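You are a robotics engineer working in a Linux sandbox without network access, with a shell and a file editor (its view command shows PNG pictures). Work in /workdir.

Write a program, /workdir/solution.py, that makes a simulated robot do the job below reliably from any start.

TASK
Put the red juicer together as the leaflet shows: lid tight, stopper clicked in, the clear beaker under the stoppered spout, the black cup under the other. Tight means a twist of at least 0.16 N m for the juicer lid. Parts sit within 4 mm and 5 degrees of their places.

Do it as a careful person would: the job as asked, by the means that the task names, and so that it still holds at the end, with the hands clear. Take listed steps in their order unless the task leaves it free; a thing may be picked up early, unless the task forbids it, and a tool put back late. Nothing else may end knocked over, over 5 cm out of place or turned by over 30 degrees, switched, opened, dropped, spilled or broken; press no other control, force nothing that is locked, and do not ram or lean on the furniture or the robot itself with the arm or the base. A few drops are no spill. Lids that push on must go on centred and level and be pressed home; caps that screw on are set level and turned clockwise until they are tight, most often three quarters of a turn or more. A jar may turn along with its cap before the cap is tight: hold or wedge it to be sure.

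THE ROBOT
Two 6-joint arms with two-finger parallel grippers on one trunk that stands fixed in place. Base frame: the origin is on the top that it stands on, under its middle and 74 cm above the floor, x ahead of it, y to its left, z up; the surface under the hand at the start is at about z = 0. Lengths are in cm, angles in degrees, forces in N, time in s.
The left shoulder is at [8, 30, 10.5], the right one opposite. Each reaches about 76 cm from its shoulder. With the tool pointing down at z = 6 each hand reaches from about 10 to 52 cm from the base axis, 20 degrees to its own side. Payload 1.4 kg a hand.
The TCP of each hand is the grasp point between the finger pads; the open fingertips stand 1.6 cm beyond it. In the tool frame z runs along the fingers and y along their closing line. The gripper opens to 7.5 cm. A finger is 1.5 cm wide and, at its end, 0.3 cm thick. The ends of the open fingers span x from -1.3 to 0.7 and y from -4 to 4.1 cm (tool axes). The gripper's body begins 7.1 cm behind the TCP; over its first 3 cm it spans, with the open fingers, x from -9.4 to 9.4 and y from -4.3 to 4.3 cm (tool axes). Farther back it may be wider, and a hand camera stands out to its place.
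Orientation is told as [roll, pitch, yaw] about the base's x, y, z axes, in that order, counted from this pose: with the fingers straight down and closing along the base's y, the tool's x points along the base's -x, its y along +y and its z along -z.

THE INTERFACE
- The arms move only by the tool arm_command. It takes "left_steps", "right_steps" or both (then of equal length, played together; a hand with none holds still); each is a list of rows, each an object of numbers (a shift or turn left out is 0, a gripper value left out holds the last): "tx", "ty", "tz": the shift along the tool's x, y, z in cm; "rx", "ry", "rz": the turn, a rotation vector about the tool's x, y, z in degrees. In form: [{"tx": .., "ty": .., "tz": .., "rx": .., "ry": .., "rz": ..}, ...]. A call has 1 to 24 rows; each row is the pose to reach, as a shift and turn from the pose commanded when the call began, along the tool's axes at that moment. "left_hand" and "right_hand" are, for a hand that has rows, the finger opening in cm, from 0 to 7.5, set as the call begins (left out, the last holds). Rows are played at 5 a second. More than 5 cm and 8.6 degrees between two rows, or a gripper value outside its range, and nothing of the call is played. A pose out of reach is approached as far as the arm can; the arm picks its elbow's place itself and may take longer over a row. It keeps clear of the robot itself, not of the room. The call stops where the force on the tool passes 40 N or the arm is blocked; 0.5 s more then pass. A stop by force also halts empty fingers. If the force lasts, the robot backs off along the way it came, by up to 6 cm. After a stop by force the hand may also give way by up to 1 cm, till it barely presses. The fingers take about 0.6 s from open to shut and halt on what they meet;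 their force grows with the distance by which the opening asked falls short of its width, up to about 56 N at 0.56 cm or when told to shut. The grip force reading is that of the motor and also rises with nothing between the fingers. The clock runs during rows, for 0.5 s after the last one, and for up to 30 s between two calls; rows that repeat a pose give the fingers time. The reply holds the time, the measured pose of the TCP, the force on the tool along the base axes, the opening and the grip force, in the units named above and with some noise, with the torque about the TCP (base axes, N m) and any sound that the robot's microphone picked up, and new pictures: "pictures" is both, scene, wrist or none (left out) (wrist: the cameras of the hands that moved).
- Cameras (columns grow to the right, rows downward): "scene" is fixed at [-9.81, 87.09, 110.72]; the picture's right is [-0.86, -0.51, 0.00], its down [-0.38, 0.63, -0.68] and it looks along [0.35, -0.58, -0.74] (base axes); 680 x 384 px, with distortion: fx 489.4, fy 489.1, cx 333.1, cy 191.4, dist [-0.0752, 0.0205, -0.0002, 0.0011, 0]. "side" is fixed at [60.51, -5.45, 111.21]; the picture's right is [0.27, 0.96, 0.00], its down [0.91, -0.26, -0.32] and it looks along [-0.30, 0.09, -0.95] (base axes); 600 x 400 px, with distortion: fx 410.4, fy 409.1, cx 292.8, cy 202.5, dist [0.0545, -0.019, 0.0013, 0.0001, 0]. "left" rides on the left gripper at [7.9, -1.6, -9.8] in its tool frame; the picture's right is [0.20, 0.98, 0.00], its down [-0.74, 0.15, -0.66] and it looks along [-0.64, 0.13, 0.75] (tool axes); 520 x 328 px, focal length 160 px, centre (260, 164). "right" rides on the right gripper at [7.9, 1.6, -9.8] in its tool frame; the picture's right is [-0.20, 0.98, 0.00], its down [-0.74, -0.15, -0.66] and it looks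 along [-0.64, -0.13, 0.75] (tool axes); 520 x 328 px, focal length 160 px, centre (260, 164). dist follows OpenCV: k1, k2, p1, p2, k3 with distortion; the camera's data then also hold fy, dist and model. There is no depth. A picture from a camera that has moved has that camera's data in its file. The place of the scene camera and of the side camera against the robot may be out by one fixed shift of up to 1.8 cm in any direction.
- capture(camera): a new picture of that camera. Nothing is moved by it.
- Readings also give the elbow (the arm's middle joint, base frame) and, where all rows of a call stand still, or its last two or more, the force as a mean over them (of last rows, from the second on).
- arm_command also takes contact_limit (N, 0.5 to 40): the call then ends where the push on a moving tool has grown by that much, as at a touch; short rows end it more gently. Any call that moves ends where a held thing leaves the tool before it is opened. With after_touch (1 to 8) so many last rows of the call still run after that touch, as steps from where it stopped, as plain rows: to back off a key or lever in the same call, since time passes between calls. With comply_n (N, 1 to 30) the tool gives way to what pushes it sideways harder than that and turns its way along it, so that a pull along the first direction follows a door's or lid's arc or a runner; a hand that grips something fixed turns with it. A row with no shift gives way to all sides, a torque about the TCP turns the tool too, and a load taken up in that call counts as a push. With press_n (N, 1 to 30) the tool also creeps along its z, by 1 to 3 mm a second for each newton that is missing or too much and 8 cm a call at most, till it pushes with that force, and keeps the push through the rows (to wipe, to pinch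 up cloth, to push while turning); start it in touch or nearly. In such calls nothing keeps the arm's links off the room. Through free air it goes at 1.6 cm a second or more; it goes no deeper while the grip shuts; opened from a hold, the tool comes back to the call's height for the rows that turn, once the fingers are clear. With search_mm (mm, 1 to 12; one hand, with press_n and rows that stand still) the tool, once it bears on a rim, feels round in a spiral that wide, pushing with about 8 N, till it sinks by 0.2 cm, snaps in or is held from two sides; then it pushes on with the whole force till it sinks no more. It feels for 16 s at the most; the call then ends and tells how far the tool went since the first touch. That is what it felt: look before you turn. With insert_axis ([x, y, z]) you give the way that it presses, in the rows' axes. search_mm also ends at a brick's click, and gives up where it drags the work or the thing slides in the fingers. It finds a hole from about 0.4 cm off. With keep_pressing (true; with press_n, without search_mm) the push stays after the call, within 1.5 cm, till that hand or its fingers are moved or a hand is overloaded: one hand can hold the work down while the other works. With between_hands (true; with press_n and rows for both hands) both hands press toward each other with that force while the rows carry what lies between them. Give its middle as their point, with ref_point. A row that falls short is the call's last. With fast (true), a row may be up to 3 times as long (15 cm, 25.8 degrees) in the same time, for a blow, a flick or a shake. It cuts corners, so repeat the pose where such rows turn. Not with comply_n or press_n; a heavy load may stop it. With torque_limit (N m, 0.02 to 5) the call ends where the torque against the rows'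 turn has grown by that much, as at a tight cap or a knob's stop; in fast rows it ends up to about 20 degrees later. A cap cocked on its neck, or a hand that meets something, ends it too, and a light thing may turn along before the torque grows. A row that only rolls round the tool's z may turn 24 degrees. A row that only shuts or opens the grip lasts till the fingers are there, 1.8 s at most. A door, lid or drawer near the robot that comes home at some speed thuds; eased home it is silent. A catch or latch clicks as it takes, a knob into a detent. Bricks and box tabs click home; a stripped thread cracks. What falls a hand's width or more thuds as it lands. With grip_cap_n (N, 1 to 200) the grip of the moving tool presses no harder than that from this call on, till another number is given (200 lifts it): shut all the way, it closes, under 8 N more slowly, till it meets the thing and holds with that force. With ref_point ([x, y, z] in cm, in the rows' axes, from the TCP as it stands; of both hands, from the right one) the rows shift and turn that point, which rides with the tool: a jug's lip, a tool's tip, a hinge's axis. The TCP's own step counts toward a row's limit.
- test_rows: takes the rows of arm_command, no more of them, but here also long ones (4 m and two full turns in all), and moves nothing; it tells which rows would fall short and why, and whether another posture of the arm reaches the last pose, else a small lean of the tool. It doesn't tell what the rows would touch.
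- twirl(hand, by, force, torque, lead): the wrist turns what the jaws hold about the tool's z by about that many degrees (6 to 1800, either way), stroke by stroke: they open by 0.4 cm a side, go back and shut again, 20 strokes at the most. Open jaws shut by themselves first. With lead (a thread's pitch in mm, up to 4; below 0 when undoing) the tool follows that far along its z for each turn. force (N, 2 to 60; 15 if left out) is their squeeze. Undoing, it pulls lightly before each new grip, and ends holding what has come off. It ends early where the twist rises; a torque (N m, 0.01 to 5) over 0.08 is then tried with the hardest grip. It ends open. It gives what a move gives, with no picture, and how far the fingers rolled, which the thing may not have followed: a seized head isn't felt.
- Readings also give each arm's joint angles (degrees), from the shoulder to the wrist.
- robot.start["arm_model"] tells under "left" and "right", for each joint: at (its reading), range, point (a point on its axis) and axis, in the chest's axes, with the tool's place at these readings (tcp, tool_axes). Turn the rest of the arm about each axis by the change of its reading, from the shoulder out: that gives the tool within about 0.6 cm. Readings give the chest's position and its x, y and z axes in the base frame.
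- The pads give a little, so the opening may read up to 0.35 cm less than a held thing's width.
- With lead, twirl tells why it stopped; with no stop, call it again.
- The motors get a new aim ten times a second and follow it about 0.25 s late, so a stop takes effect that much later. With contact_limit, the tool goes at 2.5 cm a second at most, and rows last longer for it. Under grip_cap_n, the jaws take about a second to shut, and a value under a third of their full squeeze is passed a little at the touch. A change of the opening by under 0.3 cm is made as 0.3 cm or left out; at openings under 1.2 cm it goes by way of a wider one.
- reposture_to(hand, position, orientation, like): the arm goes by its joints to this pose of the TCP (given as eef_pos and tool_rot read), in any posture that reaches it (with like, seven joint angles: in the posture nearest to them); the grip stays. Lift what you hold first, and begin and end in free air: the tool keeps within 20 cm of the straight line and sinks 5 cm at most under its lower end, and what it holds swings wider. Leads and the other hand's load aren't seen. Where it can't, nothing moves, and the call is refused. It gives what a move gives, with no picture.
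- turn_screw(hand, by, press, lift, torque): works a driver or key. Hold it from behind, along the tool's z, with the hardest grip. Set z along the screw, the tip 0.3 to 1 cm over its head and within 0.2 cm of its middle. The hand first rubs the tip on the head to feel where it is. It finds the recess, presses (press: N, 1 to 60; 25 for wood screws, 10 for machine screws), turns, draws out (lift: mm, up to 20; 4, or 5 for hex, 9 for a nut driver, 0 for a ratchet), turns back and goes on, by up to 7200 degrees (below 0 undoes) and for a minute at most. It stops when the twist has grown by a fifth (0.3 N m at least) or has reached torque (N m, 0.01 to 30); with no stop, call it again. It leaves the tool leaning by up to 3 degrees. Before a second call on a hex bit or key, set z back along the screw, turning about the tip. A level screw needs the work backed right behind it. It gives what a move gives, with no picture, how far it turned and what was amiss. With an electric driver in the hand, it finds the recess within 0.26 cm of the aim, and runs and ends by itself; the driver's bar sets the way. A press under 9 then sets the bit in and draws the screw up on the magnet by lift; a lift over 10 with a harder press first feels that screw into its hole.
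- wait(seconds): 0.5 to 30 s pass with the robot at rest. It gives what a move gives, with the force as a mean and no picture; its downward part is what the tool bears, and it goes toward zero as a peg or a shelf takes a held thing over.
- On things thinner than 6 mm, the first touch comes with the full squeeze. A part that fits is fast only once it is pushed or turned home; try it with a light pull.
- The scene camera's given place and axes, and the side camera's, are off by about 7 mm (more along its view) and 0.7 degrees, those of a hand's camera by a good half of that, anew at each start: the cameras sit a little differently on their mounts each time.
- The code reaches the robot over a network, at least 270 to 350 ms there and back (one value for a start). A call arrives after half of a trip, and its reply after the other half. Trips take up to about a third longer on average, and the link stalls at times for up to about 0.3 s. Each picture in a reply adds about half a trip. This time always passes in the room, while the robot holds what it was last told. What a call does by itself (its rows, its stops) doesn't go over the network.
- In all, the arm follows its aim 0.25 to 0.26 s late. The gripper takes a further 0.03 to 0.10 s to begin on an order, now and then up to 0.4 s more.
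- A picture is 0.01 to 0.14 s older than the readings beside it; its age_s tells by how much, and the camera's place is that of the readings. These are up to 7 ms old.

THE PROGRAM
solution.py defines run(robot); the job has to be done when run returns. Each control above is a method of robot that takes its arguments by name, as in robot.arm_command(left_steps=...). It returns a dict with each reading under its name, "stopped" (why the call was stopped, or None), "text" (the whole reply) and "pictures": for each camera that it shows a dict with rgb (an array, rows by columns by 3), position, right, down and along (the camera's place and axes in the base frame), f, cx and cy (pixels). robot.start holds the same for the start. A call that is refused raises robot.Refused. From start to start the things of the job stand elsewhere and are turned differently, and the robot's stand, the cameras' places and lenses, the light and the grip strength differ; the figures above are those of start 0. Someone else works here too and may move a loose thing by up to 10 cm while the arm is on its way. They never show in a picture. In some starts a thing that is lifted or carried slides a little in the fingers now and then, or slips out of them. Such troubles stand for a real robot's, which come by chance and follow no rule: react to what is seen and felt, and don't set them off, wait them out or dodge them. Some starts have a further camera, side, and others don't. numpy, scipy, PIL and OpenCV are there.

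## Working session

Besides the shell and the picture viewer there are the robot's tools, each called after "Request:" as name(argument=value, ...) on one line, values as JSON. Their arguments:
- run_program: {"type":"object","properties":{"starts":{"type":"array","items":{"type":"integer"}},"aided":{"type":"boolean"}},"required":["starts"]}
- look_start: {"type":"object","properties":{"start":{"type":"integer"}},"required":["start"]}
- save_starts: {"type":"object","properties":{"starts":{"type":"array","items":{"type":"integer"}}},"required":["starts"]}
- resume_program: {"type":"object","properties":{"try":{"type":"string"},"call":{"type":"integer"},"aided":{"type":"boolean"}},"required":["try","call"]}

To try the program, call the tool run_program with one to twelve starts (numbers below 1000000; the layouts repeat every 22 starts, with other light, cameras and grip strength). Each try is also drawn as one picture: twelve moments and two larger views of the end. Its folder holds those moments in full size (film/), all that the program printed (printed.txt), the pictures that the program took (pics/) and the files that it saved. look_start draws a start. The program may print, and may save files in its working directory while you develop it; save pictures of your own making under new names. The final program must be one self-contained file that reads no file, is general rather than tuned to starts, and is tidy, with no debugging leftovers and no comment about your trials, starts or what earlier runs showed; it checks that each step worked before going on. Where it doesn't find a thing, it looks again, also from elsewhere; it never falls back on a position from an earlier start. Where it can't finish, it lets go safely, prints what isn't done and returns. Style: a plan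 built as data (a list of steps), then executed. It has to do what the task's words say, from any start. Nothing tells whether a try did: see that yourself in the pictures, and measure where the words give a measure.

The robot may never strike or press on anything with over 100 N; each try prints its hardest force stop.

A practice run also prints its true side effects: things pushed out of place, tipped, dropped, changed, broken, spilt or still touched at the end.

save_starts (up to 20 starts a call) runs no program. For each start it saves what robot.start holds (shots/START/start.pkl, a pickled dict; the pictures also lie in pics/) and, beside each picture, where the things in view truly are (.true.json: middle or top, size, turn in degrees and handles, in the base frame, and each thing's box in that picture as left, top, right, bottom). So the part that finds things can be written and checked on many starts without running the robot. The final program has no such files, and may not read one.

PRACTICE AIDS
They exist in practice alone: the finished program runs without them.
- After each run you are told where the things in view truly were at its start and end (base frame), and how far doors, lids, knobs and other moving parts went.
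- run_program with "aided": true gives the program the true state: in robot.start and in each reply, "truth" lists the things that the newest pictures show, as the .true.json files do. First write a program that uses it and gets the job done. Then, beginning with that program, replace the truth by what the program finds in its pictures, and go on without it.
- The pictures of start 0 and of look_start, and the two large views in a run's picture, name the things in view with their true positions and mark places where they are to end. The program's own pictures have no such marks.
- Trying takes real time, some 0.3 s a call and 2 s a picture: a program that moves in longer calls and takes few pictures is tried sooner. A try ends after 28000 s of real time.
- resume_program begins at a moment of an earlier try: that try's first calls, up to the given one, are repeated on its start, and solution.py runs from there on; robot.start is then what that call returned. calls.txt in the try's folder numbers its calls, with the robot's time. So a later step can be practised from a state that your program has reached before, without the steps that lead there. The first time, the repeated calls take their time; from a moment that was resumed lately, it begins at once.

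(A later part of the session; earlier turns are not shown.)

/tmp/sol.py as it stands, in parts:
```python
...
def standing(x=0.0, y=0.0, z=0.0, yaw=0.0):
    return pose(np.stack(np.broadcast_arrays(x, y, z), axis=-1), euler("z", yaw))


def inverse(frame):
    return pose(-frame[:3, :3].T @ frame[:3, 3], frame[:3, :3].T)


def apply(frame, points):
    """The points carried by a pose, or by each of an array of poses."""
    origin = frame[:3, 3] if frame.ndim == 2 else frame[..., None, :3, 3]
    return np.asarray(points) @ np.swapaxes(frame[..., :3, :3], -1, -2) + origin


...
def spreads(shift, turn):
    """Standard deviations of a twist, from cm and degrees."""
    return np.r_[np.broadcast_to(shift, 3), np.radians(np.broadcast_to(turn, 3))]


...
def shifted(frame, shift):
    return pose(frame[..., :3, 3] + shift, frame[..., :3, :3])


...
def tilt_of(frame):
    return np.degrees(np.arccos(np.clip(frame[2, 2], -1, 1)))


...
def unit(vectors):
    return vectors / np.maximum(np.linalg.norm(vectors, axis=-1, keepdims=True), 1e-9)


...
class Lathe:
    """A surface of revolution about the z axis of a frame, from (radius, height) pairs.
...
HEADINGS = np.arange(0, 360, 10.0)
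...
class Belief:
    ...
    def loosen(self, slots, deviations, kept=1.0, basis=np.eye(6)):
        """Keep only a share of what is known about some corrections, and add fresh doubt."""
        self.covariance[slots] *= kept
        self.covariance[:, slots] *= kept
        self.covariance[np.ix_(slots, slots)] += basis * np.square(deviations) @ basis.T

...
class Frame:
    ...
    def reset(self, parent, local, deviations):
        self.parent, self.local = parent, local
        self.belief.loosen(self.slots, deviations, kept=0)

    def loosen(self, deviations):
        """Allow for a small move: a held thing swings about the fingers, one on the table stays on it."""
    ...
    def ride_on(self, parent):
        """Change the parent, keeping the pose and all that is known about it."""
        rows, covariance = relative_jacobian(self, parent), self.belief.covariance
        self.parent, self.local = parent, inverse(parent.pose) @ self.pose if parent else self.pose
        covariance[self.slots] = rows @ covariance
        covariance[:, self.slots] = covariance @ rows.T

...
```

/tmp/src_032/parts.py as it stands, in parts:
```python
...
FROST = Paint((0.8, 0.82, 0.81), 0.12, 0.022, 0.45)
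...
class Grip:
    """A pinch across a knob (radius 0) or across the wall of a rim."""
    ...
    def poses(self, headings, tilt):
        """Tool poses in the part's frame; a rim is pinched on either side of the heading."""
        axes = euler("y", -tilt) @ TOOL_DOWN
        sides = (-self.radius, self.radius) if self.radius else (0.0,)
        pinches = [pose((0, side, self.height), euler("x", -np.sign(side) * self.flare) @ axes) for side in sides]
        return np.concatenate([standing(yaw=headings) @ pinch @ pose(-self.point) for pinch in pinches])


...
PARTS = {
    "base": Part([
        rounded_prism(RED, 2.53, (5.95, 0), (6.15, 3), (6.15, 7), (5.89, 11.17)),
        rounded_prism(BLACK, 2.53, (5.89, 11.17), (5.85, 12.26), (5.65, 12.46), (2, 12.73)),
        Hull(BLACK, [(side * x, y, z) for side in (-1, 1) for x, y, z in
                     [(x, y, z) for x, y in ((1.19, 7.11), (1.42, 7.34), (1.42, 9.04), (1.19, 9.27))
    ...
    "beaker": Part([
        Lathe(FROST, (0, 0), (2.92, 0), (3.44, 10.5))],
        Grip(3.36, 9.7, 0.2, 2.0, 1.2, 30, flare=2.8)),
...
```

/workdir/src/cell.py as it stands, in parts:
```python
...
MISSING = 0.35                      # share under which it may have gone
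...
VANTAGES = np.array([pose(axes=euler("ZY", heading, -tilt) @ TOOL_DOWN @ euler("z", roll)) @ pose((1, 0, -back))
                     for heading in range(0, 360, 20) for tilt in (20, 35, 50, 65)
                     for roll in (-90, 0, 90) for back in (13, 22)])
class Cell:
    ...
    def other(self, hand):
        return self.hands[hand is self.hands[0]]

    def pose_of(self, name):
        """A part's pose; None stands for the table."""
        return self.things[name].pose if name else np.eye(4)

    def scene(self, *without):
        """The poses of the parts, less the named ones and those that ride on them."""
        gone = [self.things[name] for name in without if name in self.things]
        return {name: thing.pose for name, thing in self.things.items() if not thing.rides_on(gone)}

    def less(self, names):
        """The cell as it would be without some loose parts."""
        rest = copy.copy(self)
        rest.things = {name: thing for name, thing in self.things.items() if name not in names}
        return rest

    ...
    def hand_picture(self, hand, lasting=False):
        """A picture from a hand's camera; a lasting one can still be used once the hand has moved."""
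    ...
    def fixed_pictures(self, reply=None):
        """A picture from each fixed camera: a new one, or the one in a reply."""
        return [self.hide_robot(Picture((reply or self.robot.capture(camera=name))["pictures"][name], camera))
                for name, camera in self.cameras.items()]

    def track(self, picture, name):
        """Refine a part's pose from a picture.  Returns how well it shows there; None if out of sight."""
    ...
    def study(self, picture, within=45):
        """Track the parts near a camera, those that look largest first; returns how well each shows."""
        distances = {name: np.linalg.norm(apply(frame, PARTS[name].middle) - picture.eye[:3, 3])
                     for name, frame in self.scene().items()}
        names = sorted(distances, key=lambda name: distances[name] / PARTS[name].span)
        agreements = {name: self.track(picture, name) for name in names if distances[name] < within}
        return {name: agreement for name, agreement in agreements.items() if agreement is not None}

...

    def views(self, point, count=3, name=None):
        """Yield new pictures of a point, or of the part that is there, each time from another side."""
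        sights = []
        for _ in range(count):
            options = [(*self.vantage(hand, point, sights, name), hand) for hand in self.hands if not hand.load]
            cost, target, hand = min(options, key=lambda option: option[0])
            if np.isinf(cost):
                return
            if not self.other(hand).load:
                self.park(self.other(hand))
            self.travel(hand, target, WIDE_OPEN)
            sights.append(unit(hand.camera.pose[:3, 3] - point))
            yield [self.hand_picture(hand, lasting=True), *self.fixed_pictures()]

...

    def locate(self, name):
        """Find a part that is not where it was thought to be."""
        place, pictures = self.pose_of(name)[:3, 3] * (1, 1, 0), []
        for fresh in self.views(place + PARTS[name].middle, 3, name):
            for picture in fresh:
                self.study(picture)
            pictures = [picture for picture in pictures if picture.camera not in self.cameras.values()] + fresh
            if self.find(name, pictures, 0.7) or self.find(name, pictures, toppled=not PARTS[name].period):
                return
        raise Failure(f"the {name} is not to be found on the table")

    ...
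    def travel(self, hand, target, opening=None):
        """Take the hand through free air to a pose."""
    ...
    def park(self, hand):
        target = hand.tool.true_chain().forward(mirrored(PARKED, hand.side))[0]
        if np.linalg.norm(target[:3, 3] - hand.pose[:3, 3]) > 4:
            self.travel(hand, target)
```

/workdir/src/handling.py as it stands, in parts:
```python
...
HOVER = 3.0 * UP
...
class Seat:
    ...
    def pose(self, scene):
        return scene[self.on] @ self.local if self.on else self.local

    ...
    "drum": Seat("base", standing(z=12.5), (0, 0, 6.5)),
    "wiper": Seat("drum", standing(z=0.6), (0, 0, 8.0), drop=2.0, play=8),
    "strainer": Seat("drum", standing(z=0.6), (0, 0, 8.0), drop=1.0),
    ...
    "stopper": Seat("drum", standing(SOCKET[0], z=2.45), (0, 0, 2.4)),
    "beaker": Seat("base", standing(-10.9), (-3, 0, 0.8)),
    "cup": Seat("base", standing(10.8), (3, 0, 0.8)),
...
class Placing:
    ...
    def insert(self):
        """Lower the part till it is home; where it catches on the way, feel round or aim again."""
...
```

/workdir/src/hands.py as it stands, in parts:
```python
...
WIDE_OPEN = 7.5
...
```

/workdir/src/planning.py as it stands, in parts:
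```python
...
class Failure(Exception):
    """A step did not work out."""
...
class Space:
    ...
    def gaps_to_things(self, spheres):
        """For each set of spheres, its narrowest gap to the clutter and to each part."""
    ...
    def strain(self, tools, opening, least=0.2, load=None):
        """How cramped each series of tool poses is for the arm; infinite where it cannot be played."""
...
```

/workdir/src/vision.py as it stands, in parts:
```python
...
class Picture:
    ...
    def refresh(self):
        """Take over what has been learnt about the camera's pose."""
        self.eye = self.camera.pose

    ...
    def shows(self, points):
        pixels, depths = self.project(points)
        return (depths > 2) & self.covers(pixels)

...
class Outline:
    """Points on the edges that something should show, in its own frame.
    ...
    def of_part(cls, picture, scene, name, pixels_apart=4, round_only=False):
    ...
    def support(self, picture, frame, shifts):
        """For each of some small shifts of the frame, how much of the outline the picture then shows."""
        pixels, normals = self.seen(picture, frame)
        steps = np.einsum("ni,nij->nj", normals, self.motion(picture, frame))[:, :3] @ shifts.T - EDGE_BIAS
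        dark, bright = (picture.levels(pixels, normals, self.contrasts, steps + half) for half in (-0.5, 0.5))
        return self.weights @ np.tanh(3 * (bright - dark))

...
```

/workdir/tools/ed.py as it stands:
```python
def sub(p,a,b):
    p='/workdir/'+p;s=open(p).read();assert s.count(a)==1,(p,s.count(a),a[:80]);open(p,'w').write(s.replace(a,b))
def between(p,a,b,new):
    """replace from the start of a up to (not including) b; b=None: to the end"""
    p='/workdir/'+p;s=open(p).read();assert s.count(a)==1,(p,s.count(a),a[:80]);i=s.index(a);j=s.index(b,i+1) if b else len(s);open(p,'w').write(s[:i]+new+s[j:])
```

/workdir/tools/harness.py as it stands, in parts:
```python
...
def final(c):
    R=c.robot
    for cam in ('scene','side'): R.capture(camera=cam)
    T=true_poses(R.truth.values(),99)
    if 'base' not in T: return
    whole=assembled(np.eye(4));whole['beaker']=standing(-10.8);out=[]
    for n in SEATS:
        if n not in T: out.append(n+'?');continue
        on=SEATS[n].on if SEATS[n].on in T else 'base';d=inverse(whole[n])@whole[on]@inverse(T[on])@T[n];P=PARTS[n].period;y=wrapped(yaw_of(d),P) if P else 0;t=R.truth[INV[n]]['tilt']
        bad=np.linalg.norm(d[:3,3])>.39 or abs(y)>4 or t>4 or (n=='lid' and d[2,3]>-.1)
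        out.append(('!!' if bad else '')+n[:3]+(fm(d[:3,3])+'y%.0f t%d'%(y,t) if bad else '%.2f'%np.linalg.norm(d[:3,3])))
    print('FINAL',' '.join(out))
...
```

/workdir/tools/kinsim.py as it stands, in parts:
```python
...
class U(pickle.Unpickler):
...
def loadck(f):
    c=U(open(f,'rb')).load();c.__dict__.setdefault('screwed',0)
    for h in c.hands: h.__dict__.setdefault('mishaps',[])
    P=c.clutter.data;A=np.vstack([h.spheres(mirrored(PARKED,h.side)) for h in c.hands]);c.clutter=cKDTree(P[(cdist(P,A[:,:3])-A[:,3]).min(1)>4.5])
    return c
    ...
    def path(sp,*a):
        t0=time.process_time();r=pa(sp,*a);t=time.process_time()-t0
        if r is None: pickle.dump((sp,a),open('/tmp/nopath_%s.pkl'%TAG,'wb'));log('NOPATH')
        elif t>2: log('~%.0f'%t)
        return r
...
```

View /workdir/view/b.png

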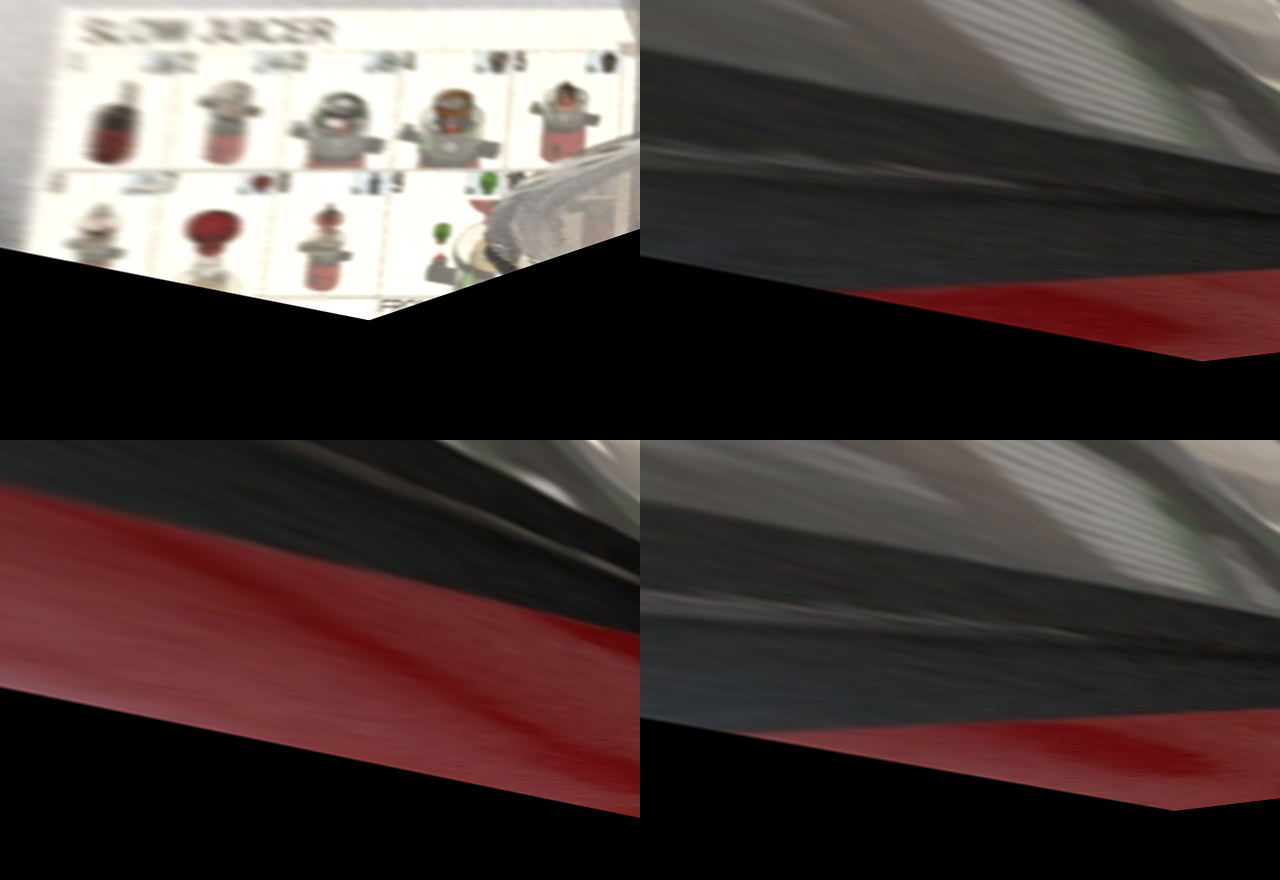

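```bash
cd /workdir; cat tools/kinsim.py | cut -c1-230
```

```text
"""Kinematic play-through of the real job code, with paths: kinsim.py [-v] [-m seed] layout|RUN:step ..."""
import os
for k in('OPENBLAS_NUM_THREADS','OMP_NUM_THREADS'): os.environ[k]='1'
from dev import *
import job,handling,hands,cell as cellmod,io,contextlib,traceback
from job import *
class Proxy: pass
class U(pickle.Unpickler):
    def find_class(s,m,n): return Proxy if n=='Proxy' else super().find_class(m,n)
def layout(k):
    fs=[f for f in sorted(glob.glob('/workdir/runs/02[1-9]_start*/ck1.pkl')+glob.glob('/workdir/runs/0[3-9]*_start*/ck1.pkl')) if int(f.split('start')[1].split('/')[0])%22==k]
    return fs
def loadck(f):
    c=U(open(f,'rb')).load();c.__dict__.setdefault('screwed',0)
    for h in c.hands: h.__dict__.setdefault('mishaps',[])
    P=c.clutter.data;A=np.vstack([h.spheres(mirrored(PARKED,h.side)) for h in c.hands]);c.clutter=cKDTree(P[(cdist(P,A[:,:3])-A[:,3]).min(1)>4.5])
    return c
def fm(a,n=0): return '('+' '.join('%.*f'%(n,x) for x in np.ravel(a))+')'
LOG=[];V=False
def log(s):
    LOG.append(s)
    if V: print(s,file=sys.stderr,flush=True)
def command(h,readings,origin,opening=None,**o):
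    r=h.aim@inverse(origin)@np.array(readings)[-1];h.tool.reading=h.aim=pose(r[:3,3],rotation(turn_of(r)))
    if opening is not None: h.opening=opening
    return False
def fake():
    Hand.command=command
    Cell.look=lambda c,h,n=None:set(c.things);Cell.review=lambda c:None
    def squeeze(h,g,n): h.opening=g.width
    def inspect(c,h,n,gs): c.put(n,*gs[0])
    handling.squeeze=job.squeeze=squeeze;handling.inspect=job.inspect=inspect
    def insert(p): p.hand.glide(p.tool(max(p.floor(),0)*UP))
    Placing.insert=Placing.set_down=insert;job.TOLERANCES=(-1,.3,.3);Cell.measure=lambda c,n:None;Placing.aim_again=lambda p,r:None
    def wind(h): return 1
    job.wind_up=wind
    sf=Hand.set_fingers
    def setf(h,o,force=200):
        sf(h,o,force)
        if o==0: h.opening=4.8;h.sounds='snap'
    Hand.set_fingers=setf
    fo=Hand.follow
    def follow(h,poses,**o):
        fo(h,poses);return 'torque_limit' in o and C.screwed>200
    Hand.follow=follow
    tr=handling.transfer
    def transfer(c,n,h,g,s):
        log('%s:%s%.0f%s'%(n[:3],h.side[0],180-tilt_of(g),'' if s.on else '>'+fm(s.local[:2,3])));tr(c,n,h,g,s)
    handling.transfer=job.transfer=transfer
    bt=job.best_course
    def best_course(c):
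        t0=time.process_time();r=bt(c);log('stay' if r is None else 'move%d%s(t%.0f)'%(sum(wrapped(yaw_of(b)-yaw_of(a)) for a,b in zip(r,r[1:])),fm((r[-1]-r[0])[:2,3]),time.process_time()-t0));return r
    job.best_course=best_course
    pa=Space.path
    def path(sp,*a):
        t0=time.process_time();r=pa(sp,*a);t=time.process_time()-t0
        if r is None: pickle.dump((sp,a),open('/tmp/nopath_%s.pkl'%TAG,'wb'));log('NOPATH')
        elif t>2: log('~%.0f'%t)
        return r
    Space.path=path
def play(c,first=1):
    global C;C=c;LOG.clear();t0=time.process_time();res='ok'
    for k,step in list(enumerate(job.PLAN))[first:]:
        out=io.StringIO();pickle.dump(c,open('/tmp/ks_%s_%d.pkl'%(TAG,k),'wb'))
        with contextlib.redirect_stdout(out): ok=job.carry_out(c,*step)
        for l in dict.fromkeys(out.getvalue().splitlines()): log('['+l.split(': ')[-1]+']')
        if not ok: res='FAIL%d'%k;break
    return '%s t%.0f '%(res,time.process_time()-t0)+' '.join(LOG)
def shake(c,seed):
    """move the base and two parts a little, as another start's estimate or a co-worker would"""
    rng=np.random.default_rng(seed)
    for n in rng.choice([n for n in c.things if n!='base'],2,replace=False):
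        for _ in range(50):
            F=shifted(c.pose_of(n),np.r_[rng.uniform(-7,7,2),0])@standing(yaw=rng.uniform(-20,20));P=apply(F,PARTS[n].skin)
            others=np.vstack([apply(f,PARTS[m].skin) for m,f in c.scene(n).items()]+[c.clutter.data]+[h.tool.chain.column[:,:3]+(5,0,0) for h in c.hands])
            if cKDTree(others[:,:2]).query(P[:,:2])[0].min()>2.5 and 12<F[0,3]<54: c.put(n,None,F,SNUG);break
    c.put('base',None,twisted(c.pose_of('base'),np.r_[rng.normal(size=2)*.3,0,0,0,rng.normal()*.02]),SNUG)
if __name__=='__main__':
    fake();args=sys.argv[1:];seed=None
    if '-v' in args: V=True;args.remove('-v')
    if '-m' in args: i=args.index('-m');seed=int(args[i+1]);del args[i:i+2]
    for a in args:
        TAG=a.replace(':','_').replace('/','')
        try:
            if ':' in a: run,k=a.split(':');c=loadck('/workdir/runs/%s/ck%s.pkl'%(run,k));k=int(k)
            else: fs=layout(int(a));c=loadck(fs[-1] if seed is None else fs[seed%len(fs)]);k=1
            if seed is not None: shake(c,seed*100+int(a))
            print(a,play(c,k),flush=True)
        except Exception: print(a,'CRASH',' '.join(LOG));traceback.print_exc()
```

```bash
cd /workdir; cat > /tmp/e4.py <<'EOF'
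from ed import *
sub('src/parts.py','Lathe(FROST, (0, 0), (2.92, 0), (3.44, 10.5))','Lathe(FROST, (0, 0), (2.95, 0), (3.49, 10.47))')
sub('src/handling.py','standing(-10.9)','standing(-10.8)')
sub('src/handling.py','drop=2.0, play=8)','drop=2.0, play=30)')
sub('src/vision.py','''        """For each of some small shifts of the frame, how much of the outline the picture then shows."""
''','''        """For each of some small shifts of the frame, how much of the outline the picture then shows.

        Edges of either sign count, since a clear wall looks brighter than a shadow behind it.
        """
''')
sub('src/vision.py','np.tanh(3 * (bright - dark))','np.tanh(np.abs(bright - dark))')
between('src/cell.py','    def views(self','    def locate(self','''    def views(self, point, count=3, name=None, square_to=np.zeros(3)):
        """Yield new pictures of a point, or of the part that is there, each time from another side.

        The line of sight is kept square to a direction, where one is given.
        """
        earlier = []
        for _ in range(count):
            options = [(*self.vantage(hand, point, name, earlier, square_to), hand)
                       for hand in self.hands if not hand.load]
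            cost, target, hand = min(options, key=lambda option: option[0])
            if np.isinf(cost):
                return
            if not self.other(hand).load:
                self.park(self.other(hand))
            self.travel(hand, target, WIDE_OPEN)
            earlier.append(unit(hand.camera.pose[:3, 3] - point))
            yield [self.hand_picture(hand, lasting=True), *self.fixed_pictures()]

    def vantage(self, hand, point, name, earlier, square_to):
        """The cost and the pose of a hand's best view of a point, away from the earlier lines of sight."""
        space, tools = self.space(hand, parked=not self.other(hand).load), shifted(VANTAGES, point)
        tools = tools[tools[:, 2, 3] > 16]
        eyes = apply(tools, hand.mount[None, :3, 3])[:, 0]
        line, sights = np.insert(np.linspace(point, eyes, 10, axis=1), 3, 1.5, axis=-1), unit(eyes - point)
        blocked = np.clip(1 - self.space(hand, self.scene(name)).gaps_to_things(line) / 2, 0, 1).mean(1)
        repeated = (sights @ np.reshape(earlier, (-1, 3)).T).max(1, initial=0.5)
        cost = (space.strain(tools[:, None], WIDE_OPEN, 2) + np.linalg.norm(eyes - point, axis=1) / 4
                + 8 * np.abs(sights[:, 2] - 0.65) + 60 * np.abs(sights @ square_to) + 40 * blocked + 20 * repeated)
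        return cost.min(), tools[cost.argmin()]

    def sight_post(self):
        """Take the base's yaw anew from a view in line with its post; from the sides it is off by a degree."""
        base = self.things["base"]
        for fresh in self.views(apply(base.pose, PARTS["base"].middle), 1, "base", base.pose[:3, 0]):
            base.loosen(spreads(0, 3))
            self.track(fresh[0], "base")

    def measure(self, name):
        """Find the exact place of a part beside the base: where three views together show its edges best."""
        thing, base, pictures = self.things[name], self.things["base"], []
        base.loosen(spreads(0.1, 1))
        for fresh in self.views(apply(thing.pose, PARTS[name].middle), 3, name):
            for picture in fresh:
                self.less([name]).study(picture, np.inf)
            pictures.append(fresh[0])
        self.sight_post()
        for step in (0.1, 0.025):
            shifts, support = step * np.mgrid[-15:16, -15:16, :1].reshape(3, -1).T, 0
            for picture in pictures:
                picture.refresh()
                outline = Outline.of_part(picture, self.scene(), name, 2)
                support += outline.support(picture, thing.pose, shifts) if len(outline.points) else 0
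            thing.reset(base, inverse(base.pose) @ thing.pose @ pose(shifts[np.argmax(support)]), spreads(0.01, 0.1))
        thing.ride_on(None)
        if max((self.track(picture, name) or 0 for picture in pictures), default=0) < MISSING:
            self.locate(name)
            raise Failure(f"the {name} does not show where it was set down")

''')
EOF
cat tools/ed.py; tools/py /tmp/e4.py; grep -n "def locate" -B3 src/cell.py
cat > /tmp/chk.py <<'EOF'
from kinsim import *
import kinsim
RING=Grip(4.42,4.75,.35,1.4,.35);G=np.concatenate([RING.poses(HEADINGS,t) for t in range(15,41,5)])
for run in sorted(glob.glob('runs/02[679]_start*')):
    o=run[-11:]
    if os.path.exists(run+'/ck4.pkl'):
        c=loadck(run+'/ck4.pkl');tools=shifted((c.pose_of('wiper')@G)[:,None],np.outer((0,1),HOVER))
        for least in(0,.1):
            s=np.array([c.space(h,parked=True).strain(tools,RING.opening,least) for h in c.hands]);k=np.unravel_index(s.argmin(),s.shape);o+=' ring %.0f t%.0f'%(s.min(),180-tilt_of(G[k[1]]))
    if os.path.exists(run+'/ck14.pkl'):
        c=loadck(run+'/ck14.pkl');B=c.pose_of('base');p=apply(B,PARTS['base'].middle)
        for h in c.hands:
            cost,t=c.vantage(h,p,'base',[],B[:3,0]);e=apply(inverse(B)@t,h.mount[:3,3]);o+=' | %s cost%.0f az%.0f d%.0f z%.0f'%(h.side[0],cost,np.degrees(np.arctan2(e[1],e[0])),np.hypot(*e[:2]),e[2])
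    print(o)
EOF
tools/py /tmp/chk.py
```

```text
def sub(p,a,b):
    p='/workdir/'+p;s=open(p).read();assert s.count(a)==1,(p,s.count(a),a[:80]);open(p,'w').write(s.replace(a,b))
def between(p,a,b,new):
    """replace from the start of a up to (not including) b; b=None: to the end"""
    p='/workdir/'+p;s=open(p).read();assert s.count(a)==1,(p,s.count(a),a[:80]);i=s.index(a);j=s.index(b,i+1) if b else len(s);open(p,'w').write(s[:i]+new+s[j:])
223-            self.locate(name)
224-            raise Failure(f"the {name} does not show where it was set down")
225-
226:    def locate(self, name):
026_start44 ring 15 t35 ring inf t15 | l cost20 az-89 d23 z17 | r cost21 az-90 d30 z24
026_start46 ring 19 t35 ring inf t15 | l cost41 az-113 d23 z17 | r cost24 az-95 d29 z24
026_start48 ring 12 t30 ring 12 t30 | l cost26 az85 d30 z23 | r cost23 az94 d19 z36
026_start58 ring 8 t25 ring 8 t25 | l cost29 az79 d19 z36 | r cost23 az91 d25 z31
026_start59 ring 8 t25 ring 8 t25 | l cost28 az-99 d19 z36 | r cost19 az-90 d23 z17
026_start60 ring 11 t30 ring 11 t30
026_start62 ring 10 t25 ring 10 t25 | l cost23 az89 d30 z23 | r cost24 az89 d30 z24
026_start63 ring 8 t25 ring 8 t25
027_start46 ring 13 t35 ring inf t15 | l cost38 az-110 d23 z17 | r cost22 az-92 d29 z24
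027_start54 ring 9 t25 ring 9 t25 | l cost21 az90 d19 z36 | r cost24 az95 d19 z36
027_start59 ring 9 t25 ring 9 t25 | l cost28 az-99 d19 z36 | r cost19 az-90 d23 z17
027_start60 ring inf t15 ring inf t15 | l cost23 az93 d30 z24 | r cost24 az94 d25 z31
027_start61 ring 12 t35 ring 12 t35 | l cost24 az86 d19 z36 | r cost21 az91 d19 z36
027_start63 ring 8 t25 ring 8 t25 | l cost27 az-100 d19 z36 | r cost21 az-92 d23 z17
027_start64 ring 8 t25 ring 8 t25 | l cost24 az87 d21 z34 | r cost49 az131 d25 z31
027_start65 ring 8 t25 ring 8 t25 | l cost26 az82 d19 z36 | r cost22 az91 d30 z23
029_start67 ring 7 t25 ring 7 t25 | l cost23 az95 d22 z34 | r cost33 az-104 d23 z17
029_start69 ring 8 t25 ring 8 t25 | l cost35 az105 d26 z30 | r cost46 az121 d25 z31
029_start70 ring 11 t30 ring 11 t30 | l cost26 az87 d19 z36 | r cost21 az92 d19 z36
029_start72 ring 11 t30 ring 11 t30
029_start74 ring 11 t30 ring 11 t30 | l cost24 az-97 d19 z36 | r cost20 az-89 d23 z17
029_start75 ring 7 t25 ring 7 t25 | l cost26 az-83 d23 z17 | r cost33 az-75 d19 z36
029_start77 ring 7 t30 ring 7 t30 | l cost23 az-88 d27 z28 | r cost37 az-69 d25 z31
029_start78 ring 7 t25 ring 7 t25 | l cost22 az-93 d23 z17 | r cost25 az-85 d19 z36
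```

```bash
cd /workdir && ls src tools && wc -l src/*.py
```

```text
src:
__pycache__
belief.py
cell.py
finding.py
geometry.py
handling.py
hands.py
header.txt
job.py
kinematics.py
parts.py
planning.py
vision.py

tools:
__pycache__
ba.py
bk.py
bm.py
build.py
bv.py
by.py
common.py
crop.py
dev.py
ds.py
dt.py
ed.py
err.py
err2.py
err3.py
ev.py
feas.py
fit0.py
fr.py
g2.py
g3.py
g4.py
harness.py
kin.py
kinsim.py
ko.py
ks.sh
last.sh
map.py
models0.py
mont.py
np_.py
nw.py
ov.sh
p.json
pic.py
pm.py
py
rz.py
sheet.py
sm.sh
stub.py
survey.py
t1.py
t2.py
t3.py
t4.py
tab.py
topple.py
wires.py
xlib.py
xp.py
zoom.py
   172 src/belief.py
   262 src/cell.py
   159 src/finding.py
   218 src/geometry.py
   483 src/handling.py
   185 src/hands.py
   337 src/job.py
   132 src/kinematics.py
   161 src/parts.py
   214 src/planning.py
   235 src/vision.py
  2558 total
```

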